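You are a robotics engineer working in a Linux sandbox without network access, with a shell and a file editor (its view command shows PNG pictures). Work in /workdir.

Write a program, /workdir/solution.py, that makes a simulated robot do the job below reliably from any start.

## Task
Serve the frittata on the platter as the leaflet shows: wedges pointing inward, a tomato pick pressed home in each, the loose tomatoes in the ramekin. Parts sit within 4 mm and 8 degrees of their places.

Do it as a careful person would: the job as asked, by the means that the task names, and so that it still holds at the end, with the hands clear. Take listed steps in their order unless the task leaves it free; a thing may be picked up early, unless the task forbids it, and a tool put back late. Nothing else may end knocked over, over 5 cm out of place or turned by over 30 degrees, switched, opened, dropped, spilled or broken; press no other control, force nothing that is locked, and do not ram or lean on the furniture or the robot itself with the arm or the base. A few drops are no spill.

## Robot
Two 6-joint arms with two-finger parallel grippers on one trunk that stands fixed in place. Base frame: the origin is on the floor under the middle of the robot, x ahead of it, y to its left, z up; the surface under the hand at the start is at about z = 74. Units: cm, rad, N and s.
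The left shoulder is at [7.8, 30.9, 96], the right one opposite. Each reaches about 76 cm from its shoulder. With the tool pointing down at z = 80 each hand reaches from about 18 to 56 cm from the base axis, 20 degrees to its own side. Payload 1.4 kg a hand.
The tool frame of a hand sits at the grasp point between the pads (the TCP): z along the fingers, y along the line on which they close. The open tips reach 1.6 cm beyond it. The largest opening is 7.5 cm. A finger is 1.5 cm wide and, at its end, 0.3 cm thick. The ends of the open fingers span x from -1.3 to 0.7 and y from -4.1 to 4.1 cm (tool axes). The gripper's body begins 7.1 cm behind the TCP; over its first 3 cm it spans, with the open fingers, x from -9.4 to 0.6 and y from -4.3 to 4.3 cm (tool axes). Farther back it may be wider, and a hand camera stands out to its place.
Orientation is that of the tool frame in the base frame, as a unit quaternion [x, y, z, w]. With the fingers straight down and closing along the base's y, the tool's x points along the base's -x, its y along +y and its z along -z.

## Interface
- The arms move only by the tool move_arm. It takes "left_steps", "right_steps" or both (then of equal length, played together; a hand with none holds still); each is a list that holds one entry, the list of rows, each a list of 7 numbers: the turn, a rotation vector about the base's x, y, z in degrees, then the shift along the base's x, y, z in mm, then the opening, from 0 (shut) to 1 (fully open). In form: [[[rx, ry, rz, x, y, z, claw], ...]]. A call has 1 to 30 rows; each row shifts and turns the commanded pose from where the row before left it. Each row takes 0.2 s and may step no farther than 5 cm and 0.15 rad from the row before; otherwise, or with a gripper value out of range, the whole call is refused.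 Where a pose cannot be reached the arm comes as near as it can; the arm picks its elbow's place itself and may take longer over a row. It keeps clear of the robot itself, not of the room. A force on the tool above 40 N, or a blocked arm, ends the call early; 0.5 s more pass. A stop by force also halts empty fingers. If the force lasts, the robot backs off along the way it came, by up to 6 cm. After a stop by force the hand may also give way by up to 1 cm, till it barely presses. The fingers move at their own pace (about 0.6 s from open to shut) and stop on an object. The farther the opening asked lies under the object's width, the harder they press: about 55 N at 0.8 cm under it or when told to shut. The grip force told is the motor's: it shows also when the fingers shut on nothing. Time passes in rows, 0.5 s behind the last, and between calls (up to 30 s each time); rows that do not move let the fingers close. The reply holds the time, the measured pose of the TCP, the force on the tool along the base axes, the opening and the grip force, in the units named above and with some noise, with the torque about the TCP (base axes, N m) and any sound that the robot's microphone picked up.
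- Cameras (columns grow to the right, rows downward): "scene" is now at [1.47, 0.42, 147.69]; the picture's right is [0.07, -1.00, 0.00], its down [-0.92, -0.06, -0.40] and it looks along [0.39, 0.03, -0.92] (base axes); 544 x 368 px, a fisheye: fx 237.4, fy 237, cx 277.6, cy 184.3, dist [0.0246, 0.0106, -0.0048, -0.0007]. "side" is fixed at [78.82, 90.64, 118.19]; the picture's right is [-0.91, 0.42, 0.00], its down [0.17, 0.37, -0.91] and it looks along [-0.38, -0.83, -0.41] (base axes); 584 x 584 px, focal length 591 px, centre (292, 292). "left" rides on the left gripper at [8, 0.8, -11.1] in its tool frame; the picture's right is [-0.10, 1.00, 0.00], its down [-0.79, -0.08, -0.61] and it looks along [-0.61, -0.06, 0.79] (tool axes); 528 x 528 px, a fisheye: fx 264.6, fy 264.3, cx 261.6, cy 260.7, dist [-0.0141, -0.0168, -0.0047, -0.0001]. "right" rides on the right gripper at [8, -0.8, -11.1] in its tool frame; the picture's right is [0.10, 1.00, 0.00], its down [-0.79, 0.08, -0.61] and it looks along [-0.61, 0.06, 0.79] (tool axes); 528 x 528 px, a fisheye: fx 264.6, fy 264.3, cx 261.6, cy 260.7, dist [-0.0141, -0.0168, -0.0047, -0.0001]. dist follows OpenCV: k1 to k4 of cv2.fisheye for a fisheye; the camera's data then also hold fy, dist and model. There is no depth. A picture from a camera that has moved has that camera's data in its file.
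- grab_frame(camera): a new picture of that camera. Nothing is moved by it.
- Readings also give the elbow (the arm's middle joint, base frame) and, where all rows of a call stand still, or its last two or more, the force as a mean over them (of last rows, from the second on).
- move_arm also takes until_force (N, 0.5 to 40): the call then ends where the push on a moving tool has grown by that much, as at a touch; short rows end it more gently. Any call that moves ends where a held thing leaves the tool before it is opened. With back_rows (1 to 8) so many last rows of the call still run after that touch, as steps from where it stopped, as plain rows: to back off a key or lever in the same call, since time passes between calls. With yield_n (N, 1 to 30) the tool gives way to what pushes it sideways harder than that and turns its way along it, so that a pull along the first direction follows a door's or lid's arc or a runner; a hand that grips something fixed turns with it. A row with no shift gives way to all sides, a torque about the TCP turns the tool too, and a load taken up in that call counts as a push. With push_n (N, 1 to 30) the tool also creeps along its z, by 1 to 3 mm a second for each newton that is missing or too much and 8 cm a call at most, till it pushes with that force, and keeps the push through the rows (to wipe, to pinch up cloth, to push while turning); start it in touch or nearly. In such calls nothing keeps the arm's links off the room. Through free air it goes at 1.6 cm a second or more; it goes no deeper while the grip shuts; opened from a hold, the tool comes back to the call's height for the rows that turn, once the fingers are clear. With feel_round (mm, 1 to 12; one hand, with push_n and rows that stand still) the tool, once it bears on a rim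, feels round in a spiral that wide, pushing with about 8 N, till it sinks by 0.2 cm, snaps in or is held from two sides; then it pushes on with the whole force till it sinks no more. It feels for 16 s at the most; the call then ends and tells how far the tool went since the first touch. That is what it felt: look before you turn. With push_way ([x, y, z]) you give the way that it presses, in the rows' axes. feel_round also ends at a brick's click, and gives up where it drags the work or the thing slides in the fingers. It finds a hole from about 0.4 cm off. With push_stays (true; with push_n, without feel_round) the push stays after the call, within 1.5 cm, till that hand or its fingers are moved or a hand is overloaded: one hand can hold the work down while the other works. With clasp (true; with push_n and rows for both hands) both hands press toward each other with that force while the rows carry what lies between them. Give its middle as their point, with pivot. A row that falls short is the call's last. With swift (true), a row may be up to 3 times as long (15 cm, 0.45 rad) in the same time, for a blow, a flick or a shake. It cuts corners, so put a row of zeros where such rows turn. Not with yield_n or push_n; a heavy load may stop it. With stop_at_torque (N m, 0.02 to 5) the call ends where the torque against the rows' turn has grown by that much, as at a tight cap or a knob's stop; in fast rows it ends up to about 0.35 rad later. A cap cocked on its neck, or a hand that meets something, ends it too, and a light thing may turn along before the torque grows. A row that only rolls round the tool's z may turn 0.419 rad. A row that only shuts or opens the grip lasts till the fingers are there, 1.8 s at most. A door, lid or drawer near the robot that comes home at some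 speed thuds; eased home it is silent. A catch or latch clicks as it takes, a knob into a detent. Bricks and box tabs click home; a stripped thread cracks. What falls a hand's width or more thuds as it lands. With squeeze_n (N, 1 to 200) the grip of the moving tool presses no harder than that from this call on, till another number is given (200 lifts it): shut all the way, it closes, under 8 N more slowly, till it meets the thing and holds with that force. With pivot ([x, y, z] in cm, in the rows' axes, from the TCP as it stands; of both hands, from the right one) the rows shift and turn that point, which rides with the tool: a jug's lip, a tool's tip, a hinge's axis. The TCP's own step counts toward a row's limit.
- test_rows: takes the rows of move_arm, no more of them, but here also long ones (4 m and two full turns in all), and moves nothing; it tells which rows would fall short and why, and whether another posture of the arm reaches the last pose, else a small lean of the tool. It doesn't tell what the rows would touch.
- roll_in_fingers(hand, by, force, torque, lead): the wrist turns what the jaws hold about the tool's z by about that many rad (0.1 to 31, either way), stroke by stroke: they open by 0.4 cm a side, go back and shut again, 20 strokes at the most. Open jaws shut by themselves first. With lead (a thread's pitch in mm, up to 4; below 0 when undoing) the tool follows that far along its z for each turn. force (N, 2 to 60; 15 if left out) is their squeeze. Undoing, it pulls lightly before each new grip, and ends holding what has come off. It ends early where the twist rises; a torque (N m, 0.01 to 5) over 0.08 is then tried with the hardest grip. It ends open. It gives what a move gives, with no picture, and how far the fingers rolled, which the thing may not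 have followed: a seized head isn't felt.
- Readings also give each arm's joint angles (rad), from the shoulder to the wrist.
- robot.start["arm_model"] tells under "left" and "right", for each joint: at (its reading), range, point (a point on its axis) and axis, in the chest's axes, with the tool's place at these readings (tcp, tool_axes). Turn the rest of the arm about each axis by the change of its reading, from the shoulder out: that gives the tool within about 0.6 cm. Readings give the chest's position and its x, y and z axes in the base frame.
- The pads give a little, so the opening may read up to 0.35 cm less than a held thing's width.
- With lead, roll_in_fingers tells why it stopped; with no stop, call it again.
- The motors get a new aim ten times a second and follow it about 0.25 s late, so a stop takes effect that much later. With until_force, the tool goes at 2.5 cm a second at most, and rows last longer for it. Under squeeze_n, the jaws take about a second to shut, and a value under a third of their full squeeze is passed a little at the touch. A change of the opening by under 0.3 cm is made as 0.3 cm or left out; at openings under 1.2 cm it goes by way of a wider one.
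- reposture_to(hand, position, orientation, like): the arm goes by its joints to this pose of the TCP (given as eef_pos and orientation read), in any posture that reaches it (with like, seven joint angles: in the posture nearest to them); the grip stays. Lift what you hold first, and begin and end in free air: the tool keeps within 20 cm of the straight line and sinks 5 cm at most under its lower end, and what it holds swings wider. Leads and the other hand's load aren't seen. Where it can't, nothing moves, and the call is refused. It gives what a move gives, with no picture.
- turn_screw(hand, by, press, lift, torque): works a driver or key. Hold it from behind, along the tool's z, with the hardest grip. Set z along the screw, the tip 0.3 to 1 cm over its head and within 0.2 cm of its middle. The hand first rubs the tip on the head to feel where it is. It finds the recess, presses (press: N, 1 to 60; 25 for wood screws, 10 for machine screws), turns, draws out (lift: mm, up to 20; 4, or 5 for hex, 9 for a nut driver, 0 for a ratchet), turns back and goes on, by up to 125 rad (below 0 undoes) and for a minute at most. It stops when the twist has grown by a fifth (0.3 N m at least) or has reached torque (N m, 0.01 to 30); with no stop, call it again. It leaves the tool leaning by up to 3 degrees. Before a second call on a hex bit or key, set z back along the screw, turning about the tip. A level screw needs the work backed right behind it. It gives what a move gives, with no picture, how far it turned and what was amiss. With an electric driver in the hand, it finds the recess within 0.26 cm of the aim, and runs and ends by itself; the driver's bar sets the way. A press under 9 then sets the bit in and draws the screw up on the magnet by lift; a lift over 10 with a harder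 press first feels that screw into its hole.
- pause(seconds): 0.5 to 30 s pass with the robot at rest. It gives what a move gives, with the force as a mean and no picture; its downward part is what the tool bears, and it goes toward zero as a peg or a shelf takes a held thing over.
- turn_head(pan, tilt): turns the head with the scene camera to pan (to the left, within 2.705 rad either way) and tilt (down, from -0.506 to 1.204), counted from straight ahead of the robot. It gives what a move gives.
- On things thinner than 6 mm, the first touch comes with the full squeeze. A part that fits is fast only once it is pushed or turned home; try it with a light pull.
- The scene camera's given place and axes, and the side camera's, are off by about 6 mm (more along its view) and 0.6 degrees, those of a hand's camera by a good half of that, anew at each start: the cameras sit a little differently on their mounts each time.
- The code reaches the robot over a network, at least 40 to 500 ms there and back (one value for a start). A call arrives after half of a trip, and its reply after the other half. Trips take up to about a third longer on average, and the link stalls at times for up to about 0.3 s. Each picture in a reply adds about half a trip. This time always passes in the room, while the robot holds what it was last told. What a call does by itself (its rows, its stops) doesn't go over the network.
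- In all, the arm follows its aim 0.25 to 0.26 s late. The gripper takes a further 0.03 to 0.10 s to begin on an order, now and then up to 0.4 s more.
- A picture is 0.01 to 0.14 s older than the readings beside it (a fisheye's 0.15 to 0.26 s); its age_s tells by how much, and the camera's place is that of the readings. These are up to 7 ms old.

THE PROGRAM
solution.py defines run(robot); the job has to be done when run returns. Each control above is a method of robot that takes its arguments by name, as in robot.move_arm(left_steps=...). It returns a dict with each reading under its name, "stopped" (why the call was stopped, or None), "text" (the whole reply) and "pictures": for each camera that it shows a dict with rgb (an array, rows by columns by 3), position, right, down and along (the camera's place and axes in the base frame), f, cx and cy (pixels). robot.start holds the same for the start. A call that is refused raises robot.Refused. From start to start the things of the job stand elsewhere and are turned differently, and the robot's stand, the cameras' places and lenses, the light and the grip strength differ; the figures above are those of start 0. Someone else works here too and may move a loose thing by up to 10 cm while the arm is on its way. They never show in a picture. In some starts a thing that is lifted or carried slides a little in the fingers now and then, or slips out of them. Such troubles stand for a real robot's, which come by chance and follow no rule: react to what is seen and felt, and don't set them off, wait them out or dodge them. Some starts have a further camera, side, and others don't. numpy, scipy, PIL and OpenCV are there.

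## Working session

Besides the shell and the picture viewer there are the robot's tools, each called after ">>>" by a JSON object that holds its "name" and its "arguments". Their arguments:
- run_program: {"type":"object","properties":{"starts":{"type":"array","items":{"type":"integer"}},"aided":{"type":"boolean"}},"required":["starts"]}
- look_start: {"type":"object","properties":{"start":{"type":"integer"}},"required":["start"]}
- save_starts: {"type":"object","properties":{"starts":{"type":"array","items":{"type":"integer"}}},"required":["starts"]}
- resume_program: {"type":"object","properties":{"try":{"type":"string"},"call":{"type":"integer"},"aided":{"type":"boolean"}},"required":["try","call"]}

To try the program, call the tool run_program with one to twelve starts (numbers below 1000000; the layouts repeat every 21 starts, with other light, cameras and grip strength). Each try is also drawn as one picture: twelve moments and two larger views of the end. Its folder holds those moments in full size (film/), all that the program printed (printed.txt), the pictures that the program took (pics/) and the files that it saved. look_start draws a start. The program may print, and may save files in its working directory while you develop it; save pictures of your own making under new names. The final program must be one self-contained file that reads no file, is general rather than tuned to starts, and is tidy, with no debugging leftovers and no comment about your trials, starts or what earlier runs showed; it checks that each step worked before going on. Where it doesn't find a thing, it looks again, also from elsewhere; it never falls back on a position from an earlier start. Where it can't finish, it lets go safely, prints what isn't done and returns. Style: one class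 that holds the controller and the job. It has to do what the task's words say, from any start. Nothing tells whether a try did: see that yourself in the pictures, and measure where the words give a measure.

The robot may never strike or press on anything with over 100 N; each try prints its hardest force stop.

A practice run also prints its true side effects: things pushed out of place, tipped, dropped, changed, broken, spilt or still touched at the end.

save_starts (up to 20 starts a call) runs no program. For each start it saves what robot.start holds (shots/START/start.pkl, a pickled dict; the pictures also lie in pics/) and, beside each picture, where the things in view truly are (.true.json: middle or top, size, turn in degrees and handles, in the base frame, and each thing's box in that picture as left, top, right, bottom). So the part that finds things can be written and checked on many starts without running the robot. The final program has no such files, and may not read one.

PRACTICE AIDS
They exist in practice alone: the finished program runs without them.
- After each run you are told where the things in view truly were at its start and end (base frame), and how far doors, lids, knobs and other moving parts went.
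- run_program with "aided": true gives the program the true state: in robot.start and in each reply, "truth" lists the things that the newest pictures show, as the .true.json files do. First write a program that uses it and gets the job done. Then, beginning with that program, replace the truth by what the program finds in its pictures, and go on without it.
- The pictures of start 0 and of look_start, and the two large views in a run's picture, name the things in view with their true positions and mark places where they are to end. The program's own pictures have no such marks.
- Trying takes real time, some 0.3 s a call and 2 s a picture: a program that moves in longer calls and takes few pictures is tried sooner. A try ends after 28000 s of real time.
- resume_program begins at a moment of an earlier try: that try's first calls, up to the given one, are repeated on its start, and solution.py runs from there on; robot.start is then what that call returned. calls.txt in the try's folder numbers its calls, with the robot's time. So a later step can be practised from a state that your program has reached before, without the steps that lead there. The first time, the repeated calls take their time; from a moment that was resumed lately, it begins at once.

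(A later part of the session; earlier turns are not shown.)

```bash
cd /workdir; cat src/h_job.py
```

```text
    # ------------------------------------------------------------ the job

    def best_grasp(self, arm, things, places, limit):
        """A good grasp on one of the things, the nearest first; `places` tells for each where it is to go."""
        options = []
        for thing in things:
            grasp = plan_grasp(self.scene, arm, thing, places(thing), limit)
            if grasp:
                grasp.cost += 1.5 * thing.tries
                options.append(grasp)
                if grasp.cost < 1.5:
                    break
        return min(options, key=lambda grasp: grasp.cost, default=None)

    def fetch(self, arm, kind, places):
        """Takes up a thing of this kind; where none can be taken as it lies, makes one handier. Tells whether the hand holds one."""
        things = sorted(self.all(kind, home=False), key=lambda thing: norm(pos(thing.pose) - pos(self.platter.pose)))
        things = self.strays(kind)[:1] or things
        grasp = self.best_grasp(arm, [thing for thing in things if not on_its_side(thing)], lambda thing: places, 7)
        if grasp is None:
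            self.make_handy(arm, things)
        return bool(grasp) and self.take_up(grasp)

    def make_handy(self, user, things):
        """Moves one of the things to a free place near the arm that is to use it, or else gives one a push."""
        for wedge in filter(on_its_side, things):
            self.find_hole(user, wedge)
        options = []
        for arm in (user, self.other(user)):
            if all(grasp.cost > 3 for grasp in options):
                options += filter(None, [self.best_grasp(arm, things, lambda thing: spare_places(self.scene, arm, user, thing), 20)])
        grasp = min(options, key=lambda grasp: grasp.cost, default=None)
        for thing in things:
            if thing.kind in SHOVES and (grasp is None or grasp.cost > 14 + 3 * thing.tries):
                push = plan_shove(self.scene, user, thing)
                if push:
                    return self.shove(user, push)
        if grasp is None:
            self.lose(things[0])
            raise RuntimeError("no %s can be reached" % things[0].kind)
        if self.take_up(grasp):
            self.lay_aside(grasp.arm, user)

    def find_hole(self, arm, wedge):
        """Looks at both faces of a wedge on its side, and turns its model so that the face with the hole is its top."""
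        flips, views = pose(about(0, FLIPS), np.zeros(3)), []
        for face in wedge.pose @ flips:
            self.travel(arm, viewpoint(self.scene, arm, apply(face, HOLE), (), unit(face[:3, 2] + 0.6 * UP), (4, 7)))
            views.append(self.look(arm))
        self.refit(views, [wedge], [wedge])
        depths = [hole_depth(views, face, but(self.scene.things, wedge)) for face in wedge.pose @ flips]
        wedge.pose, wedge.hole_seen = wedge.pose @ flips[np.argmax(depths)], np.ptp(depths) > 0.15

    def clear(self, things):
        """Lays one of these things aside; tells whether there was any."""
        for thing in things:
            if thing.tries < 4:
                thing.tries += 1
                self.make_handy(self.left if thing.kind == "wedge" else self.right, [thing])
                return True
        return False

    def bring_platter(self, goal):
        """Takes one step toward having the platter at a place."""
        lane = np.linspace(pos(self.platter.pose), goal, 12)
        beside = [thing for thing in self.all(*ORDER) if not rides(self.platter, thing)]
        if not self.clear(thing for thing in beside if in_the_way(thing, lane)):
            self.slide_platter(goal)
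            for thing in beside:
                if rim_gap(thing, lane) < 0.3:
                    self.lose(thing)

    def strays(self, *kinds):
        """The things of these kinds that lie on or against the platter, but not in their place."""
        return [thing for thing in self.all(*kinds, home=False) if rim_gap(thing, pos(self.platter.pose)) < 0.3]

    def serve(self, kind):
        ahead, aside, _ = pos(self.platter.pose) - self.scene.lane[-1]
        if not -4 < ahead < 2.5 or abs(aside) > 3.5:
            self.bring_platter(self.scene.lane[-1])
        elif not self.clear(self.strays(*ORDER[ORDER.index(kind) + 1:])):
            getattr(self, "serve_" + kind)()

    def serve_ramekin(self):
        if self.fetch(self.right, "ramekin", ramekin_places(self.platter)):
            self.set_down(self.right, lambda: ramekin_places(self.platter), [self.platter])

    def serve_tomato(self):
        ramekin = self.all("ramekin", home=True)[0]
        if self.fetch(self.right, "tomato", None):
            self.set_down(self.right, lambda: tomato_places(self.right, self.platter, ramekin, self.all("tomato")), [ramekin])

    def serve_wedge(self):
        """Fills the slot in which a wedge lies amiss, or else the farthest empty one."""
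        spots, strays = pos(slots(self.platter)), self.strays("wedge")[:1]
        costs = norm(spots - pos(strays[0].pose)) if strays else -norm(spots - self.left.base)
        for wedge in but(self.all("wedge"), *strays):
            costs[distance_to(wedge, spots) < 2.2] = np.inf

        def places():
            return choice(slots(self.platter)[[costs.argmin()]])

        if np.isinf(costs.min()):
            self.make_handy(self.left, strays)
        elif self.fetch(self.left, "wedge", places()):
            self.set_down(self.left, places, [self.platter])

    def bare_wedges(self):
        return [wedge for wedge in self.all("wedge", home=True) if not pierced(wedge)]

    def serve_pick(self):
        arm = self.right
        wedge = max(self.bare_wedges(), key=lambda wedge: norm(pos(wedge.pose) - arm.base))
        if self.fetch(arm, "pick", None):
            self.pivot(arm)
            self.pierce(arm, wedge)

    def take_stock(self):
        """Marks what is in its place; a thing is set anew for less than would undo that mark."""
        for pick, wedge in itertools.product(self.all("pick"), self.all("wedge")):
            if norm(pos(pick.pose) - apply(wedge.pose, PICK_SEAT)) < 0.3:
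                self.scene.things, wedge.parts = but(self.scene.things, pick), PIERCED_WEDGE
        for kind in ORDER:
            for thing in self.all(kind):
                thing.home = in_place(self.scene.things, self.platter, thing, 0.22 + 0.03 * thing.tries + 0.08 * thing.home)

    def search(self, kind):
        self.searches[kind] += 1
        self.survey()

    def check(self):
        self.inspect(self.right, self.platter, 3)
        self.checked = True

    def next_step(self):
        """The name of the first thing that is still to be done and has not failed too often, and the method for it."""
        self.take_stock()
        ready = {"ramekin": True, "tomato": self.all("ramekin", home=True), "wedge": True, "pick": self.bare_wedges()}
        for kind in ORDER:
            if ready[kind] and self.failures[kind] < PATIENCE:
                if self.all(kind, home=False):
                    return kind, lambda: self.serve(kind)
                if missing(self.scene.things, kind) and self.searches[kind] < 2:
                    return kind, lambda: self.search(kind)
        return (None, None) if self.checked or self.failures["check"] >= PATIENCE else ("check", self.check)

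    def recover(self):
        """Frees the hands after a step went wrong, and looks for whatever got lost."""
        for arm in self.arms:
            if arm.load and (arm.gap < 0.4 * arm.grip or arm.squeeze < 0.5):
                self.lose_load(arm)
            if not arm.load and arm.squeeze > 0.5 and arm.gap > 0.1:
                self.fingers(arm, arm.gap + 1.4)
            if clearance(self.scene, arm, true_angles(arm)[None], arm.gap, load_points(arm))[0] < 1.5:
                self.rise(arm)
        for arm in self.arms:
            if arm.load:
                self.lay_aside(arm, arm)
        while self.lost:
            thing = self.lost.pop()
            if missing(self.scene.things, thing.kind):
                self.seek(thing)

    def step(self):
        """Does the next step; tells whether there was one."""
        name = "recovery"
        try:
            if self.failures[name] < PATIENCE and (self.troubled or self.lost):
                self.recover()
            self.troubled = False
            name, action = (None, None) if any(arm.load for arm in self.arms) else self.next_step()
            if name:
                self.checked = False
                action()
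        except (RuntimeError, ValueError, self.robot.Refused) as trouble:
            print("trying again:", trouble)
            self.failures[name] += 1
            self.troubled = True
        return name is not None

    def begin(self):
        self.survey()
        self.scene.lane = np.linspace(pos(self.platter.pose), workplace(self.scene, self.arms, self.platter), 12)

    def withdraw(self, arm):
        """Lowers and lets go of whatever the hand still holds, and takes the hand away."""
        try:
            if arm.load:
                height = apply(true_pose(arm), load_points(arm))[:, 2].min() - TABLE
                self.line(arm, shifted(true_pose(arm), -height * UP), touching=True)
                self.let_go(arm, arm.gap + 1.5)
            self.park(arm)
        except (RuntimeError, self.robot.Refused) as trouble:
            print("the %s hand is not clear: %s" % (arm.name, trouble))

    def report(self):
        served = Counter(thing.kind for thing in self.all(*ORDER, home=True))
        served["pick"] = sum(map(pierced, self.scene.things))
        undone = ["%s (%d of %d)" % (kind, COUNTS[kind] - served[kind], COUNTS[kind]) for kind in ORDER if served[kind] < COUNTS[kind]]
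        print("not in place: " + ", ".join(undone) if undone else "the frittata is served")

    def do_job(self):
        try:
            self.begin()
            for _ in range(MOST_STEPS):
                if not self.step():
                    break
        except (RuntimeError, self.robot.Refused) as trouble:
            print("giving up:", trouble)
        for arm in self.arms:
            self.withdraw(arm)
        self.report()
```

```bash
cd /workdir; cat src/b_views.py src/c_room.py
```

```text
# ---------------------------------------------------------------- pictures

# A pixel is described by how yellow, how red and how bright it is; a tint is a direction in that space.
TINTS = {"red": (0, 1, 0), "egg": (1, -1.5, 0), "green": (0.4, -1, 0), "blue": (-1, 0, -0.2), "white": (-1, 0, 0),
         "brown": (0, 4, -0.1)}
# By how much a tint must exceed the table's to count at all, and to count in full.
RAMPS = {"red": (0.3, 0.6), "egg": (0.08, 0.25), "green": (0.04, 0.14), "blue": (0.5, 0.65), "white": (0.06, 0.18),
         "brown": (0.05, 0.3)}
LENS_CIRCLE = 272
JOINT_SLACK = 0.0025
EDGE_DOUBT = 0.8


def camera_pose(picture):
    axes = np.array([picture[key] for key in ("right", "down", "along")]).T
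    return pose(Rotation.from_matrix(axes).as_matrix(), picture["position"])


def make_view(picture, arm, other):
    """A picture of a hand's camera, with its colours, its place and how far the robot lets it see."""
    red, green, blue = cv2.split(np.log(cv2.GaussianBlur(picture["rgb"].astype(np.float32), (0, 0), 0.7) + 4))
    view = Record(arm=arm, rgb=picture["rgb"], colour=cv2.merge([(red + green) / 2 - blue, red - green, (red + green + blue) / 3]),
                  focal=np.array([picture["f"], picture["fy"]]), centre=np.array([picture["cx"], picture["cy"]]),
                  dist=picture["dist"], reading=read_angles(arm, camera_pose(picture) @ inverse(arm.seat)),
                  way=arm.way, slack=np.zeros(6))
    view.loads = joint_loads(arm, view.reading)
    view.tool, view.eye = mounted(view, arm.flaws)
    height, width = view.rgb.shape[:2]
    pixels = np.stack(np.meshgrid(np.arange(1, width, 2.0), np.arange(1, height, 2.0)), -1)
    rays = rays_of(view, pixels.reshape(-1, 2))
    depth = np.where(norm(pixels - view.centre).ravel() < LENS_CIRCLE, np.inf, 0)
    for part, frame in hand_parts(view.tool, arm.gap) + hand_parts(true_pose(other), other.gap):
        depth = np.minimum(depth, entry(part, frame, pos(view.eye), rays, 0.2))
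    mount = apply(true_pose(other), [[2, 0, -12], [8, 0, -12]]), (3, 3)
    for spheres in (link_spheres(arm, view.reading), link_spheres(other, true_angles(other)), mount):
        for centre, radius in zip(*spheres):
            depth = np.minimum(depth, ball_entry(centre - pos(view.eye), radius + 0.5, rays))
    view.depth = np.pad(depth.reshape(pixels.shape[:2])[2:-2, 2:-2], 2).astype(np.float32)
    return view


def mounted(view, flaws):
    """The poses of the tool and of the camera, had the arm these flaws."""
    tool = tool_pose(view.arm, view.reading + joint_flaws(flaws, view.loads, view.way) + view.slack)
    tool = shifted(tool, flaws[24:] - view.arm.flaws[24:])
    return tool, tool @ view.arm.seat @ pose(turn(flaws[18:21]), flaws[21:24])


def remount(views):
    """Forgets what a fit has told of the hands' own places in these views."""
    for view in views:
        view.slack = np.zeros(6)
        view.tool, view.eye = mounted(view, view.arm.flaws)


def lens(view, angle):
    return 1 + np.polyval([*view.dist[::-1], 0], angle ** 2)


def project(view, points):
    local = (points - pos(view.eye)) @ rot(view.eye)
    aside = norm(local[..., :2]) + 1e-9
    angle = np.arctan2(aside, local[..., 2])
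    return local[..., :2] * (angle * lens(view, np.minimum(angle, 1.2)) / aside)[..., None] * view.focal + view.centre


def rays_of(view, pixels):
    flat = (pixels - view.centre) / view.focal
    angle = bent = norm(flat)
    for _ in range(4):
        angle = bent / lens(view, np.minimum(angle, 1.2))
    return np.c_[unit(flat) * np.sin(angle)[:, None], np.cos(angle)] @ rot(view.eye).T


def sample(image, pixels, mode=cv2.INTER_LINEAR):
    """The image's values at any array of pixels."""
    count = pixels.size // 2
    rows = np.resize((pixels - 0.5).astype(np.float32), (count // 512 + 1, 512, 2))
    values = cv2.remap(image, rows, None, mode, borderMode=cv2.BORDER_REPLICATE)
    return values.reshape(-1, *image.shape[2:])[:count].reshape(pixels.shape[:-1] + image.shape[2:]).astype(np.float32)


def ball_entry(centre, radius, rays):
    along = rays @ centre
    inside = radius ** 2 - centre @ centre + along ** 2
    return np.where((inside > 0) & (along > 0), along - np.sqrt(np.abs(inside)), np.inf)


def entry(part, frame, eye, rays, pad=0.0):
    """How far rays from the eye go until they enter the part."""
    eye, rays = apply(inverse(frame), eye), rays @ rot(frame)
    if part.radius:
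        return ball_entry(part.middle - eye, part.radius + pad, rays)
    out = np.full(len(rays), np.inf)
    aside = part.middle - eye
    near = norm(np.cross(rays, aside)) < part.size + pad + 0.5
    slope = rays[near] @ part.planes[:, :3].T + 1e-9
    cut = -(part.planes[:, :3] @ eye + part.planes[:, 3] - pad) / slope
    first, last = np.where(slope < 0, cut, 0).max(1, initial=0), np.where(slope > 0, cut, np.inf).min(1, initial=np.inf)
    through_opening = part.hollow & (np.abs(eye[2] + first * rays[near, 2] - part.points[:, 2].max() - pad) < 0.01)
    out[near] = np.where(first < last, np.where(through_opening, last, first), np.inf)
    return out


def in_sight(view, points, blockers=(), pad=0.03):
    """The pixels of points, and which of the points neither the robot nor a blocking part hides."""
    pixels, away = project(view, points), points - pos(view.eye)
    seen = sample(view.depth, pixels / 2, cv2.INTER_NEAREST) > norm(away)
    for part, frame in blockers:
        if seen.any():
            seen[seen] = entry(part, frame, pos(view.eye), unit(away[seen]), pad) > norm(away[seen])
    return pixels, seen


def outline(part, eye):
    """Points on the part's silhouette as seen from the eye, with their tangents."""
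    count = int(np.clip(14 * part.size + 20, 36, 130))
    ahead = unit(part.middle - eye)
    right = unit(np.cross(ahead, [0.3, 0.5, 0.8]))
    down = np.cross(ahead, right)
    if part.radius:
        sine, circle = min(part.radius / norm(part.middle - eye), 1), ring(1, 0, count)[:, :2]
        return (part.middle + part.radius * (np.sqrt(1 - sine ** 2) * circle @ [right, down] - sine * ahead),
                circle @ [down, -right])
    away = part.points - eye
    flat = away @ np.c_[right, down] / np.maximum(away @ ahead, 0.01)[:, None]
    hull = part.points[cv2.convexHull(flat.astype(np.float32), returnPoints=False)[:, 0]]
    sides = np.roll(hull, -1, 0) - hull
    ends = np.r_[0, np.cumsum(norm(unit(hull + sides - eye) - unit(hull - eye)))]
    spots = (np.arange(count) + 0.5) / count * ends[-1]
    k = np.searchsorted(ends, spots) - 1
    return hull[k] + sides[k] * ((spots - ends[k]) / np.diff(ends)[k])[:, None], unit(sides[k])


def peaks(responses, steps):
    """Where each row has its maximum, between samples, and how high that is."""
    i, rows = np.clip(responses.argmax(1), 1, len(steps) - 2), np.arange(len(responses))
    before, top, after = responses[rows, i - 1], responses[rows, i], responses[rows, i + 1]
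    return steps[i] + np.clip((before - after) / np.minimum(2 * (before - 2 * top + after), -1e-9), -1, 1) * (steps[1] - steps[0]), top


def shade(view, tint, pixels):
    """How strongly pixels show a tint, with no heed to shades that lie far beyond its range."""
    low, high = RAMPS[tint]
    return np.clip((sample(view.colour, pixels) - view.arm.table) @ TINTS[tint], 2 * low - high, 2 * high - low)


def find_edges(view, tint, pixels, normals, width):
    """Along each normal: the offset at which the tint ends, and how sharply it does."""
    steps = np.arange(-2.5 * width - 2, 2.5 * width + 2.01, 0.5)
    lines = pixels[:, None] + steps[:, None] * normals[:, None]
    lines = lines + np.array([-1, 0, 1])[:, None, None, None] * (normals[:, None, ::-1] * [1, -1])
    shades, rgb = shade(view, tint, lines).mean(0), sample(view.rgb, lines).mean(0)
    drop = np.pad(shades[:, :-6] - shades[:, 6:], ((0, 0), (3, 3)))
    rough, strength = peaks(drop * np.exp(-0.5 * (steps / (1.5 * width)) ** 2), steps)
    change = np.pad(norm(rgb[:, :-4] - rgb[:, 4:]), ((0, 0), (2, 2)))
    return peaks(change * np.exp(-0.5 * ((steps - rough[:, None]) / 1.5) ** 2), steps)[0], strength


def best_shift(view, pieces, reach):
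    """The shift in the picture, within reach, that lays the pieces of an outline best on the edges of their tints."""
    shifts = np.stack(grid(*[np.arange(-reach, reach + 1, 2.0)] * 2), -1)
    drop = np.hstack([shade(view, tint, pixels + shifts[:, None] - 3 * normals) - shade(view, tint, pixels + shifts[:, None] + 3 * normals)
                      for _, pixels, normals, tint in pieces])
    return shifts[np.argmax(np.clip(drop, -0.3, 0.3).mean(1) - 0.03 * (norm(shifts) / reach) ** 2)]


def trace(view, thing, width, others=(), reach=0):
    """The visible outline of a thing: its own points, where the picture shows them, the normals, the contrast."""
    eye, own = apply(inverse(thing.pose), pos(view.eye)), [part for part in thing.parts if part.tint]
    pieces = []
    for part in own:
        points, tangents = outline(part, eye)
        spot = unit(apply(thing.pose, part.middle) - pos(view.eye))
        blockers = [(other, thing.pose) for other in own if other is not part]
        for other, frame in others:
            away = apply(frame, other.middle) - pos(view.eye)
            if norm(np.cross(away, spot)) < other.size + part.size * norm(away) / norm(part.middle - eye) + 0.5:
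                blockers.append((other, frame))
        pixels, seen = in_sight(view, apply(thing.pose, points), blockers, 0.025 * width)
        normals = unit(project(view, apply(thing.pose, points + 0.02 * tangents)) - pixels)[:, ::-1] * [1, -1]
        normals *= np.sign((normals * (pixels - project(view, apply(thing.pose, part.middle)))).sum(1))[:, None]
        if seen.any():
            pieces.append((points[seen], pixels[seen], normals[seen], part.tint))
    if sum(len(piece[0]) for piece in pieces) < 10:
        return None
    points, pixels, normals = (np.concatenate([piece[i] for piece in pieces]) for i in range(3))
    shift = best_shift(view, pieces, reach) if reach else 0
    offsets, strength = np.hstack([find_edges(view, tint, at + shift, out, width) for _, at, out, tint in pieces])
    return Record(view=view, thing=thing, points=points, pixels=pixels + shift + offsets[:, None] * normals,
                  normals=normals, strength=strength)


def misses(sighting):
    """By how many pixels the outline misses the edges, and how that changes as its points move."""
    points = apply(sighting.thing.pose, sighting.points)
    errors = ((project(sighting.view, points + np.vstack([[0, 0, 0], 1e-3 * np.eye(3)])[:, None]) - sighting.pixels) * sighting.normals).sum(-1)
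    return errors[0], points, (errors[1:] - errors[0]).T * 1e3


def on_edge(sighting):
    errors, _, slopes = misses(sighting)
    return (np.abs(errors) < 0.9 + 0.04 * norm(slopes)) & (sighting.strength > 0.08)


def adjust(views, things, widths, others=(), reach=0, arms=()):
    """Fits the poses of things to their outlines in the views; given arms, it fits their flaws as well.

    Each thing is held to thing.anchor with thing.hold, a weight matrix on its twist. It gets thing.due,
    the number of its outline's points in sight, thing.shown, those that lie on an edge, their share, thing.match,
    and thing.sides, the number of views that bear it out.
    """
    spans = [slice(6 * i, 6 * i + 6) for i in range(len(things))]
    first = 6 * len(things)
    flaw_spans = {arm.name: np.arange(27) + first + 27 * i for i, arm in enumerate(arms)}
    slack_spans = [np.arange(6) + first + 27 * len(arms) + 6 * i for i in range(len(views) if arms else 0)]
    size = first + 27 * len(arms) + 6 * len(slack_spans)
    for width in widths:
        sightings = [(i, j, trace(view, thing, width, parts_of([t for t in [*things, *others] if t is not thing]), reach))
                     for i, view in enumerate(views) for j, thing in enumerate(things)]
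        sightings = [entry for entry in sightings if entry[2]]
        for loose in (8, 3, 1.5, 1, 1) if reach else (2, 1, 1):
            normal, pull = 1e-6 * np.eye(size), np.zeros(size)
            for thing, span in zip(things, spans):
                normal[span, span] += thing.hold
                pull[span] -= thing.hold @ twist_to(thing.anchor, thing.pose)
            for arm in arms:
                span = flaw_spans[arm.name]
                normal[np.ix_(span, span)] += arm.flaw_hold
                pull[span] -= arm.flaw_hold @ (arm.flaws - arm.flaw_mean)
            levers = []
            for view, span in zip(views, slack_spans):
                normal[span, span] += JOINT_SLACK ** -2
                pull[span] -= view.slack / JOINT_SLACK ** 2
                lever = np.array([twist_to(view.eye, mounted(view, view.arm.flaws + step)[1]) for step in 1e-5 * np.eye(27)]).T * 1e5
                levers.append(np.hstack([lever, lever[:, :6]]))
            for i, j, sighting in sightings:
                errors, points, slopes = misses(sighting)
                terms, index = np.hstack([np.cross(points - pos(things[j].pose), slopes), slopes]), np.r_[spans[j]]
                if arms:
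                    terms = np.hstack([terms, -np.hstack([np.cross(points - pos(views[i].eye), slopes), slopes]) @ levers[i]])
                    index = np.r_[index, flaw_spans[views[i].arm.name], slack_spans[i]]
                weights = np.clip(sighting.strength / 0.15, 0, 1) / (1 + (errors / (0.6 * width * loose)) ** 2) / width ** 2
                # A whole outline may be found a little too wide or too narrow, which tells nothing of its distance.
                weights = np.diag(weights) - np.outer(weights, weights) / (weights.sum() + EDGE_DOUBT ** -2)
                normal[np.ix_(index, index)] += terms.T @ weights @ terms
                pull[index] -= terms.T @ weights @ errors
            step = np.linalg.solve(normal, pull)
            for thing, span in zip(things, spans):
                thing.pose = nudged(thing.pose, step[span])
            for arm in arms:
                arm.flaws = arm.flaws + step[flaw_spans[arm.name]]
            for view, span in zip(views, slack_spans):
                view.slack = view.slack + step[span]
                view.tool, view.eye = mounted(view, view.arm.flaws)
        reach = 0
    for thing in things:
        hits = [on_edge(sighting) for _, _, sighting in sightings if sighting.thing is thing]
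        thing.shown, thing.due = sum(hit.sum() for hit in hits), sum(len(hit) for hit in hits)
        thing.match, thing.sides = thing.shown / max(thing.due, 1), sum(hit.sum() > 9 and hit.mean() > 0.5 for hit in hits)
    return sightings


# ---------------------------------------------------------------- obstacles

TALL = 30.0
BODY_MIDDLE, BODY_HALF = np.array([0.0, 0.0, 80.0]), np.array([18.0, 46.5, 9.0])


def unknown_heights():
    """What is taken for granted before the survey: the room above the middle of the table is free."""
    return np.where((MAP[..., 0] > 72) | (MAP[..., 1] < -43.5), TALL, 8.0)


def strangeness(view, things):
    """For each pixel, from 0 to 1: how unlike wood its colour is, and the same with dark patches counted in."""
    yellow, red, light = np.moveaxis(view.colour - view.arm.table, -1, 0)
    coloured = np.max([-yellow / 0.14, -red / 0.07, (yellow - np.maximum(red, 0)) / 0.2, red / 0.35], 0)
    dark = cv2.morphologyEx(light, cv2.MORPH_BLACKHAT, np.ones((35, 35))) / 0.4
    known = np.zeros(light.shape, np.uint8)
    for part, frame in parts_of(things):
        cv2.fillPoly(known, [np.int32(project(view, apply(frame, outline(part, apply(inverse(frame), pos(view.eye)))[0])))], 1)
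    return np.clip(2 * np.dstack([coloured, np.maximum(coloured, dark)]) - 1.3, 0, 1) * (1 - cv2.dilate(known, np.ones((5, 5))))[..., None]


def map_heights(views, things):
    """The height of whatever else stands on the table: up to where many views see bare wood through it."""
    heights, left = np.zeros(MAP.shape[:2] + (2,)), np.ones(MAP.shape[:2], bool)
    for part, frame in parts_of(things):
        spots = (apply(frame, part.points) - MAP[0, 0])[:, 1::-1] / CELL
        left &= cv2.fillConvexPoly(np.zeros(left.shape), cv2.convexHull(np.int32(spots.round())), 1) == 0
    left = np.dstack([ndimage.binary_erosion(left, iterations=2, border_value=1)] * 2)
    blockers = parts_of(thing for thing in things if thing.kind in ("ramekin", "wedge"))
    images = [strangeness(view, things) for view in views]
    for level in np.r_[0.8:8:0.8, 9:TALL:2]:
        cells = left[..., 1].copy()
        points, covered, total, weights = MAP[cells] + level * UP, 0, 0, 1e-4
        for view, image in zip(views, images):
            pixels, seen = in_sight(view, points, blockers)
            weight = (seen / norm(points - pos(view.eye)))[:, None]
            total, weights = total + weight * sample(image, pixels), weights + weight
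            covered += in_sight(view, points)[1][:, None]
        left[cells] &= np.where(covered > 1, total > 0.6 * weights, unknown_heights()[cells][:, None] > level)
        left = ndimage.binary_opening(left, np.ones((2, 2, 1)))
        heights[left] = level + (0.8 if level < 8 else 2)
    # The robot's own body shows behind the map's near edge. What is merely dark and flat is a shadow.
    heights[:10] = heights[10]
    return np.where(heights[..., 1] > 3.5, heights[..., 1], heights[..., 0])


def distance_field(heights):
    """The distance to the nearest obstacle, up to 7 cm, in layers above the table."""
    flat = np.array([cv2.distanceTransform((heights <= z).astype(np.uint8), cv2.DIST_L2, 5) for z in np.arange(0, TALL, CELL)])
    flat = np.clip((flat - 1) * CELL, -CELL, 7)
    field = flat.copy()
    for i in range(1, int(7 / CELL)):
        field[i:] = np.minimum(field[i:], np.hypot(flat[:-i], (i - 0.5) * CELL))
    return np.moveaxis(field, 0, -1)


def room_around(scene, points, radii=0.0):
    """The distance from points or spheres to the mapped obstacles, the robot's body, the things and the table.

    The table's top is known best of all, so it counts as a little farther off than it is.
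    """
    flat = points.reshape(-1, 3)
    room = ndimage.map_coordinates(scene.field, ((flat - MAP[0, 0]) / CELL).T, order=1, mode="nearest")
    room = np.minimum(room, (np.abs(flat - BODY_MIDDLE) - BODY_HALF).max(1) - 1.5)
    low = np.flatnonzero(flat[:, 2] < TABLE + 13)
    for thing in scene.things:
        span = max(norm(part.middle) + part.size for part in thing.parts) + 4
        near = low[norm(flat[low] - pos(thing.pose)) < span]
        room[near] = np.minimum(room[near], distance_to(thing, flat[near]))
    return np.minimum(room.reshape(points.shape[:-1]) - radii, np.maximum(2 * (points[..., 2] - radii - TABLE) + 0.1, -1))


def clearance(scene, arm, q, gap, load=None):
    """For each posture, the least room around the hand, the links and the points of a load, given in the tool's frame.

    The other arm counts as parked.
    """
    tools, (links, radii) = tool_pose(arm, q), link_spheres(arm, q)
    points, radii = [hand_points(tools, gap), links], np.r_[HAND[:, 3], radii]
    if load is not None:
        points, radii = points + [apply(tools, load)], np.r_[radii, np.zeros(len(load))]
    return np.minimum(room_around(scene, np.concatenate(points, -2), radii).min(-1), apart(arm_spheres(arm, q), arm.rival) - 6.5)


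def apart(spheres, other_spheres):
    (mine, my_radii), (theirs, their_radii) = spheres, other_spheres
    return (norm(mine[..., :, None, :] - theirs[..., None, :, :]) - my_radii[:, None] - their_radii).min((-1, -2))
```

```bash
cd /workdir; cat src/f_look.py src/g_handle.py
```

```text
    # ------------------------------------------------------------ looking

    def all(self, *kinds, home=None):
        return [thing for thing in self.scene.things if thing.kind in kinds and home in (None, thing.home)]

    def look(self, arm):
        view = make_view(self.robot.grab_frame(camera=arm.name)["pictures"][arm.name], arm, self.other(arm))
        arm.reading = view.reading
        return view

    def survey(self):
        """Looks over the whole table, finds the things, maps all else and calibrates the arms."""
        views, things = [], self.scene.things
        for arm in self.arms:
            if things:
                self.park(arm)
            self.swing(arm, joint_angles(arm, HOME[arm.name]))
        for shift in (0, 3, -3)[:1 if things else 3]:
            for arm in self.arms:
                for tool in survey_poses(arm):
                    self.swing(arm, joint_angles(arm, shifted(tool, [-abs(shift), shift, abs(shift)])))
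                    views.append(self.look(arm))
                self.swing(arm, joint_angles(arm, HOME[arm.name]))
                arm.table = table_colour([view for view in views if view.arm is arm])
            things[:] = still_there(views, things)
            make_out(views, things, self.arms)
            if not any(missing(things, kind) for kind in COUNTS):
                break
        for arm in self.arms:
            arm.flaw_mean, arm.flaw_hold = arm.flaws, 1e6 * np.diag(FLAW_SPREAD ** -2)
        if not self.all("platter"):
            raise RuntimeError("the platter was not found")
        self.platter, self.lost = self.all("platter")[0], []
        align_ribs(views, self.platter, but(things, self.platter))
        self.scene.field = distance_field(map_heights(views, things))
        return views

    def lose(self, thing):
        self.scene.things = but(self.scene.things, thing)
        self.lost.append(thing)

    def lose_load(self, arm):
        arm.load.pose = true_pose(arm) @ arm.held
        self.lost.append(arm.load)
        arm.load = None

    def seek(self, thing):
        """Looks for a lost thing around its last place, and then over the whole table."""
        point, views = np.r_[thing.pose[:2, 3], TABLE + 1], []
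        arm = min(self.arms, key=lambda arm: norm(point - arm.base))
        area = (norm(MAP - point) < 25) & (self.scene.field[..., 0] > 0)
        for count in range(5 if thing.kind != "platter" else 0):
            self.travel(arm, viewpoint(self.scene, arm, point, views, distances=(8, 12) if count < 3 else (14, 18)))
            views.append(self.look(arm))
            if count in (2, 4):
                for found in find_things(views, self.scene.things, area):
                    found.tries = thing.tries
                    self.scene.things.append(found)
                if not missing(self.scene.things, thing.kind):
                    return
        self.survey()

    def move_platter(self, frame):
        for thing in [thing for thing in self.scene.things if rides(self.platter, thing)]:
            thing.pose = frame @ inverse(self.platter.pose) @ thing.pose
        self.platter.pose = frame

    def observe(self, arm, focus=(), loose=(), reach=30, felt=False):
        """Takes a picture where the hand is, and fits what it holds, the things in focus and the hand's own place to it."""
        view = self.look(arm)
        if arm.load:
            arm.load.pose = view.tool @ arm.held
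        self.refit([view], focus, loose, [arm.load] if arm.load else [], reach, felt)
        arm.slack = view.slack
        if arm.load:
            self.refit_load(arm, view)
        return view

    def refit_load(self, arm, view):
        """Fits what the hand holds anew, since it may have slid in the fingers."""
        load = arm.load
        load.pose = view.tool @ arm.held
        pin_depth(tie(load, 0.08, 0.08, 0.15, 0.15), view)
        if load.kind == "pick":
            # Its outline tells too little of its lean toward the camera.
            load.hold[:3, :3] += np.outer(view.tool[:3, 1], view.tool[:3, 1]) / 0.004 ** 2
        adjust([view], [load], (6, 3, 1.5), self.scene.things, reach=16)
        share = load.shown / len(outline(load.parts[0], UP * 99)[0])
        if share > 0.4 and load.match > 0.6:
            arm.held = inverse(view.tool) @ load.pose
            if share > 0.52 and load.kind != "ramekin":
                arm.midlines.append(off_midline(load, arm.held))
        arm.held = centred(arm, load, arm.held)
        load.pose = view.tool @ arm.held

    def refit(self, views, focus=(), loose=(), others=(), reach=30, felt=False):
        """Fits the things in focus anew, of which the loose ones may be a little off; those around them are landmarks.

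        A thing in focus that is not found counts as lost, unless the fingers have just felt it.
        """
        things, leeway = self.scene.things, 0.03 * len(views) ** 2
        near = [thing for thing in things if among(thing, focus) or any(
            norm(pos(thing.pose) - pos(view.tool)) < 14 + 1.5 * thing.parts[0].size for view in views)]
        before = [thing.pose for thing in near]

        def tied(thing):
            hold_still(thing, among(thing, loose), leeway)
            return pin_depth(thing, views[0]) if felt and among(thing, focus) and thing.kind == "wedge" else thing

        for thing in loose:
            adjust(views, [tied(thing)], (5, 2.5), [*others, *but(things, thing)], reach)
        adjust(views, [tied(thing) for thing in near], (4, 2, 1.2), [*others, *but(things, *near)],
               arms=[arm for arm in self.arms if any(view.arm is arm for view in views)])
        kept = focus if len(views) > 1 else loose
        if among(self.platter, kept):
            align_ribs(views, self.platter, [*others, *but(things, self.platter)])
        after, gone = [thing.pose for thing in near], [thing for thing in focus if vanished(thing, things) and not felt]
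        for thing, frame in zip(near, before):
            thing.pose = frame
        for thing in gone:
            if reach < 30 or not among(thing, loose):
                return self.refit(views, focus, [*but(loose, thing), thing], others)
            self.lose(thing)
            raise RuntimeError("the %s is not where it was" % thing.kind)
        for thing, frame in sorted(zip(near, after), key=lambda pair: pair[0] is not self.platter):
            if among(thing, kept) and among(thing, focus) and clearly_seen(thing):
                if thing is self.platter:
                    self.move_platter(frame)
                thing.pose = frame

    def inspect(self, arm, thing, count=2):
        """Looks down on a thing from several sides and fits it anew; on the platter also all that is served there."""
        views = []
        for _ in range(count):
            self.travel(arm, viewpoint(self.scene, arm, pos(thing.pose), views))
            views.append(self.look(arm))
        served = [self.platter, *self.all("ramekin", "wedge", home=True)]
        self.refit(views, [thing, *served] if rim_gap(thing, pos(self.platter.pose)) < 0 else [thing], [thing])
        if thing.kind == "wedge" and thing.match < 0.78:
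            # Its tip may have come to rest on something.
            tipped = thing.pose @ placed(about(1, deg([22, 10])), HEEL, HEEL)
            rival = fitted(views, "wedge", tipped, but(self.scene.things, thing))
            if rival.match > thing.match + 0.1:
                thing.pose, thing.match = rival.pose, rival.match
        if not clearly_seen(thing):
            self.lose(thing)
            raise RuntimeError("the %s is not seen clearly" % thing.kind)
        thing.inspected = True

    def sight_pick(self, arm):
        """Fits the pick in a hand to the pictures of both hands, at whatever angle it is."""
        views, rivals = [self.look(arm), self.look(self.other(arm))], []
        for angle in tip_angle(arm.held), *deg([25, 45, 65, 90, 115]):
            remount(views)
            pick = make_thing("pick", views[0].tool @ pose(about(1, angle - tip_angle(arm.held)) @ rot(arm.held), pos(arm.held)))
            adjust(views, [tie(pick, 0.3, 0.3, 0.3, 0.3)], (5, 3, 1.5, 1.2), reach=10, arms=self.arms)
            rivals.append(Record(score=pick.shown * pick.match, held=inverse(views[0].tool) @ pick.pose, slack=views[1].slack))
        best = max(rivals, key=lambda rival: rival.score)
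        if best.score < 20:
            raise RuntimeError("the pick is not seen in the hand")
        arm.held, self.other(arm).slack = best.held, best.slack

    # ------------------------------------------------------------ handling things

    def take_up(self, grasp):
        """Looks at the thing from above its grasp, goes down, grips it and lifts it; tells whether it did.

        A flat look tells too little of the distance, so for such a grasp the thing is inspected first and planned for anew.
        """
        arm, thing, planned = grasp.arm, grasp.thing, grasp.thing.pose
        if not thing.inspected and unit(pos(backed(grasp.tool, HOVER) @ arm.seat) - pos(planned))[2] < 0.6:
            self.inspect(arm, thing)
            return False
        arm.claw, thing.tries = grasp.gap / FULL_GAP, thing.tries + 1
        self.hover(arm, grasp.tool)
        self.observe(arm, [thing], [] if thing.inspected else [thing])
        if has_shifted(thing, planned):
            self.inspect(arm, thing)
            raise RuntimeError("the %s has shifted" % thing.kind)
        if not self.grip(grasp, shifted(grasp.tool, pos(thing.pose) - pos(planned))):
            self.fingers(arm, grasp.gap)
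            self.rise(arm)
            self.lose(thing)
            raise RuntimeError("the grip on the %s failed" % thing.kind)
        self.observe(arm, [thing], [thing], 12, felt=True)
        arm.load, arm.held, arm.grip = thing, centred(arm, thing, inverse(true_pose(arm)) @ thing.pose), arm.gap
        self.scene.things, thing.origin, thing.home, thing.inspected = but(self.scene.things, thing), thing.pose, False, False
        self.rise(arm)
        return True

    def grip(self, grasp, tool):
        """Goes down to this pose, or onto the table if that is just below, and closes the fingers; tells whether they hold the thing."""
        arm, squeeze = grasp.arm, {"wedge": SNUGLY, "ramekin": FIRMLY}.get(grasp.thing.kind)
        self.descend(arm, tool)
        if hand_points(tool, grasp.gap)[:, 2].min() < TABLE + 0.2:
            self.line(arm, shifted(tool, -0.4 * UP), touching=True)
        if norm(pos(true_pose(arm)) - pos(tool)) > 0.7 or not self.close_on(arm, grasp.width):
            return False
        least = 0.9 * arm.gap - 0.15
        if squeeze:
            # Under a limit on the squeeze, the fingers keep up the grip even if the thing shifts in them.
            self.fingers(arm, 0, squeeze)
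        return arm.gap > least

    def choose_release(self, arm, places):
        arm.load.pose = true_pose(arm) @ arm.held
        release = plan_release(self.scene, arm, places())
        if release is None:
            raise RuntimeError("the %s cannot be set down as it is held" % arm.load.kind)
        return release

    def set_down(self, arm, places, focus=()):
        """Sets what the hand holds on the best of the places, which a function lists, and looks where it came to lie."""
        thing = arm.load
        for _ in range(3):
            release = self.choose_release(arm, places)
            if norm(twist_to(true_pose(arm), raised(arm, release.frame @ inverse(arm.held), HOVER)) * [6, 6, 6, 1, 1, 1]) < 2:
                break
            self.hover(arm, release.frame @ inverse(arm.held))
            self.observe(arm, focus)
        local = inverse(self.platter.pose) @ release.frame

        def goal(height):
            return raised(arm, self.platter.pose @ local @ inverse(arm.held), height)

        self.line(arm, goal(1.5))
        if focus:
            self.observe(arm, focus)
        self.settle(arm, goal(0.6), 0.15, pos(arm.held), 2)
        self.line(arm, goal(-0.1), touching=True)
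        self.settle(arm, goal(-0.1), 0.15, pos(arm.held), 3, touching=True)
        self.let_go(arm, release.gap)
        thing.pose = self.platter.pose @ local
        thing.pose = shifted(thing.pose, -fall(thing) * UP)
        if topples(thing):
            self.lose(thing)
        elif among(self.platter, focus):
            self.inspect(arm, thing)
        else:
            self.observe(arm, [*focus, thing], [thing], 12)

    def let_go(self, arm, gap):
        arm.load.pose = true_pose(arm) @ arm.held
        self.scene.things.append(arm.load)
        arm.load = None
        self.fingers(arm, gap)
        self.rise(arm)

    def lay_aside(self, arm, user):
        """Lays what the hand holds where it is handy for the arm that is to use it and no lost thing can be, or else where it was."""
        arm.load.pose, arm.load.tries = true_pose(arm) @ arm.held, arm.load.tries - 1
        spare = spare_places(self.scene, arm, user, arm.load, 30)
        for thing in self.lost:
            spare.costs += 200 * (norm(pos(spare.frames) - pos(thing.pose)) < thing.parts[0].size + 15)
        frames, costs = np.vstack([spare.frames, [arm.load.origin]]), np.r_[spare.costs, 150]
        self.set_down(arm, lambda: choice(np.vstack([frames, shifted(frames, 0.5 * UP)]), np.r_[costs, costs + 10]))

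    def shove(self, arm, push):
        thing = push.thing
        if not thing.inspected:
            return self.inspect(arm, thing)
        arm.claw, thing.tries = 0.0, thing.tries + 1
        self.hover(arm, push.start)
        self.observe(arm, [thing])
        self.descend(arm, push.start)
        self.line(arm, push.end, 0.4, touching=True)
        self.line(arm, shifted(true_pose(arm), 0.8 * unit(pos(push.start) - pos(push.end)) + 0.5 * UP), touching=True)
        self.rise(arm)
        thing.pose = push.after
        self.lose(thing)

    def slide_platter(self, goal):
        """Pinches the rim and draws the platter to a place."""
        way, planned = (goal - pos(self.platter.pose)) * [1, 1, 0], pos(self.platter.pose)
        pinches = [pinch for pinch in (plan_slide(self.scene, arm, self.platter, way) for arm in self.arms) if pinch]
        if not pinches:
            raise RuntimeError("the platter's rim cannot be reached")
        pinch = min(pinches, key=lambda pinch: pinch.cost)
        arm, pinch.arm.claw = pinch.arm, RIM_GAP / FULL_GAP
        self.hover(arm, pinch.tool)
        self.observe(arm, [self.platter], [self.platter])
        if norm(pos(self.platter.pose) - planned) > 1:
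            raise RuntimeError("the platter has shifted")
        self.descend(arm, shifted(pinch.tool, pos(self.platter.pose) - planned - 0.15 * UP))
        self.fingers(arm, 0, 30)
        start, frame, gone = true_pose(arm), self.platter.pose, 0.0
        try:
            for _ in range(int(norm(way) / 2.5) + 4):
                # Steps are added to the command, so that the soft joints keep the load that they have taken up.
                step = joint_angles(arm, shifted(start, min(gone + 2.5, norm(way)) * unit(way) - 0.2 * UP)) - true_angles(arm)
                if not 0.15 < arm.gap < 1.4 or not self.send([arm], [arm.command + np.outer(steady(10), step)]):
                    raise RuntimeError("the hand is not on the rim")
                gone = (apply(true_pose(arm), FINGERTIP) - apply(start, FINGERTIP)) @ unit(way)
                self.move_platter(shifted(frame, gone * unit(way)))
                if gone > norm(way) - 0.4:
                    break
        finally:
            self.relax([arm])
            self.fingers(arm, RIM_GAP)
            self.rise(arm)
            self.observe(arm, [self.platter], [self.platter])

    def pivot(self, arm):
        """While one hand holds a pick lightly by its tomato, a fingertip of the other swings its stick downward."""
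        helper = self.other(arm)
        tool, rotation = plan_pivot(self.scene, arm, helper)
        self.park(helper)
        self.travel(arm, joint_angles(arm, tool))

        def pegs(angles, backs):
            return joint_angles(helper, peg_poses(true_pose(arm), arm.held, rotation, angles, backs))

        helper.claw, aim = 0.0, TIP_ANGLE
        self.travel(helper, pegs(tip_angle(arm.held) + deg(30), 7)[0], meeting=True)
        self.sight_pick(arm)
        for _ in range(3):
            side = np.sign(tip_angle(arm.held) - TIP_ANGLE)
            first, last = tip_angle(arm.held) + side * deg(32), aim + side * deg(6)
            self.swing(helper, pegs(first, 2.5)[0])
            self.follow([helper], [np.vstack([pegs(first, [1.6, 0.8, 0.2]), pegs(first + eased(16) * (last - first), 0)])], touching=True)
            self.follow([helper], [pegs(last + side * deg(14), [0, 0, 1, 2.5, 4.5, 6, 7])], touching=True)
            self.fingers(arm, 0, FIRMLY)
            self.sight_pick(arm)
            if abs(tip_angle(arm.held) - TIP_ANGLE) < deg(10):
                return self.park(helper)
            aim -= np.clip(tip_angle(arm.held) - TIP_ANGLE, -0.25, 0.25)
            self.fingers(arm, 0, GENTLY)
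        raise RuntimeError("the pick does not turn in the fingers")

    def press_home(self, arm):
        """Pushes down at the tip of the held pick, harder and harder, until it is heard to snap in.

        The joints give way as far as the push loads them. The robot may stop the hand for that, but the push has acted by then.
        """
        rest, give = arm.command, jacobian(arm, arm.reading, apply(arm.held, PICK_TIP))[:3].T @ -UP / STIFFNESS
        for force in range(5, 36, 5):
            self.send([arm], [arm.command + np.outer([0.25, 0.5, 0.75, 1, 1, 1], rest + force * give - arm.command)])
            snapped = "snap" in self.reply["text"]
            if snapped or not arm.load:
                break
        self.relax([arm])
        if not snapped:
            raise RuntimeError("the pick did not go home")

    def enter_hole(self, arm, wedge):
        """Lowers the tip of the held pick into the hole.

        Where it stalls, it is tried a little nearer and farther. The hole's funnel draws the wedge toward
        a tip that is off, which tells where to aim.
        """
        def goal(height):
            upright = turn_between(rot(true_pose(arm)) @ arm.held[:3, 2], UP) @ rot(true_pose(arm))
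            return placed(upright, pos(arm.held), apply(wedge.pose, PICK_SEAT) + height * UP + aim + offset * polar(heading(upright[:, 2])))

        aim = np.zeros(3)
        for offset in (0, -0.2, 0.3, -0.5, 0.6, -0.2, 0.2):
            hole = apply(wedge.pose, HOLE)
            self.line(arm, goal(2.8), touching=True)
            self.observe(arm, [wedge], [wedge])
            aim = np.clip(aim + bool(offset) * (hole - apply(wedge.pose, HOLE)) * [1, 1, 0], -0.4, 0.4)
            self.settle(arm, goal(2.5), 0.1, apply(arm.held, PICK_TIP))
            self.line(arm, goal(0.7), 0.4, touching=True)
            if apply(true_pose(arm), pos(arm.held))[2] < apply(wedge.pose, PICK_SEAT)[2] + 1.3:
                return self.line(arm, goal(-0.1), touching=True)
            self.line(arm, shifted(true_pose(arm), 1.5 * UP), touching=True)
        raise RuntimeError("the pick missed the hole")

    def pierce(self, arm, wedge):
        """Leads the held pick into the hole of a wedge and presses it home."""
        release = self.choose_release(arm, lambda: pick_places(wedge, arm.held))
        self.hover(arm, shifted(release.frame @ inverse(arm.held), 1.5 * UP))
        self.observe(arm, [wedge], [wedge])
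        self.enter_hole(arm, wedge)
        self.press_home(arm)
        wedge.pose = shifted(wedge.pose, (apply(true_pose(arm), pos(arm.held)) - apply(wedge.pose, PICK_SEAT)) * [1, 1, 0])
        arm.load, wedge.parts, wedge.home, wedge.tries = None, PIERCED_WEDGE, False, 0
        self.true_up(arm, wedge)
        self.fingers(arm, release.gap)
        self.rise(arm)
        self.inspect(arm, wedge)

    def true_up(self, arm, wedge):
        """Piercing draws a wedge a little aside; the hand lifts it by its pick just clear of the floor and centres it in its slot."""
        self.observe(arm, [wedge], [wedge], 12, felt=True)
        held, lack = inverse(true_pose(arm)) @ wedge.pose, twist_to(wedge.pose, nearest_slot(self.platter, wedge)) * [0, 0, 1, 1, 1, 0]
        if norm(lack * [0, 0, 2, 1, 1, 0]) > 0.15:
            goal = shifted(nudged(wedge.pose, lack), 0.2 * UP) @ inverse(held)
            self.line(arm, goal, touching=True)
            self.settle(arm, goal, 0.08, pos(held), touching=True)
            wedge.pose = nudged(wedge.pose, twist_to(wedge.pose, true_pose(arm) @ held) * [0, 0, 1, 1, 1, 0])
```

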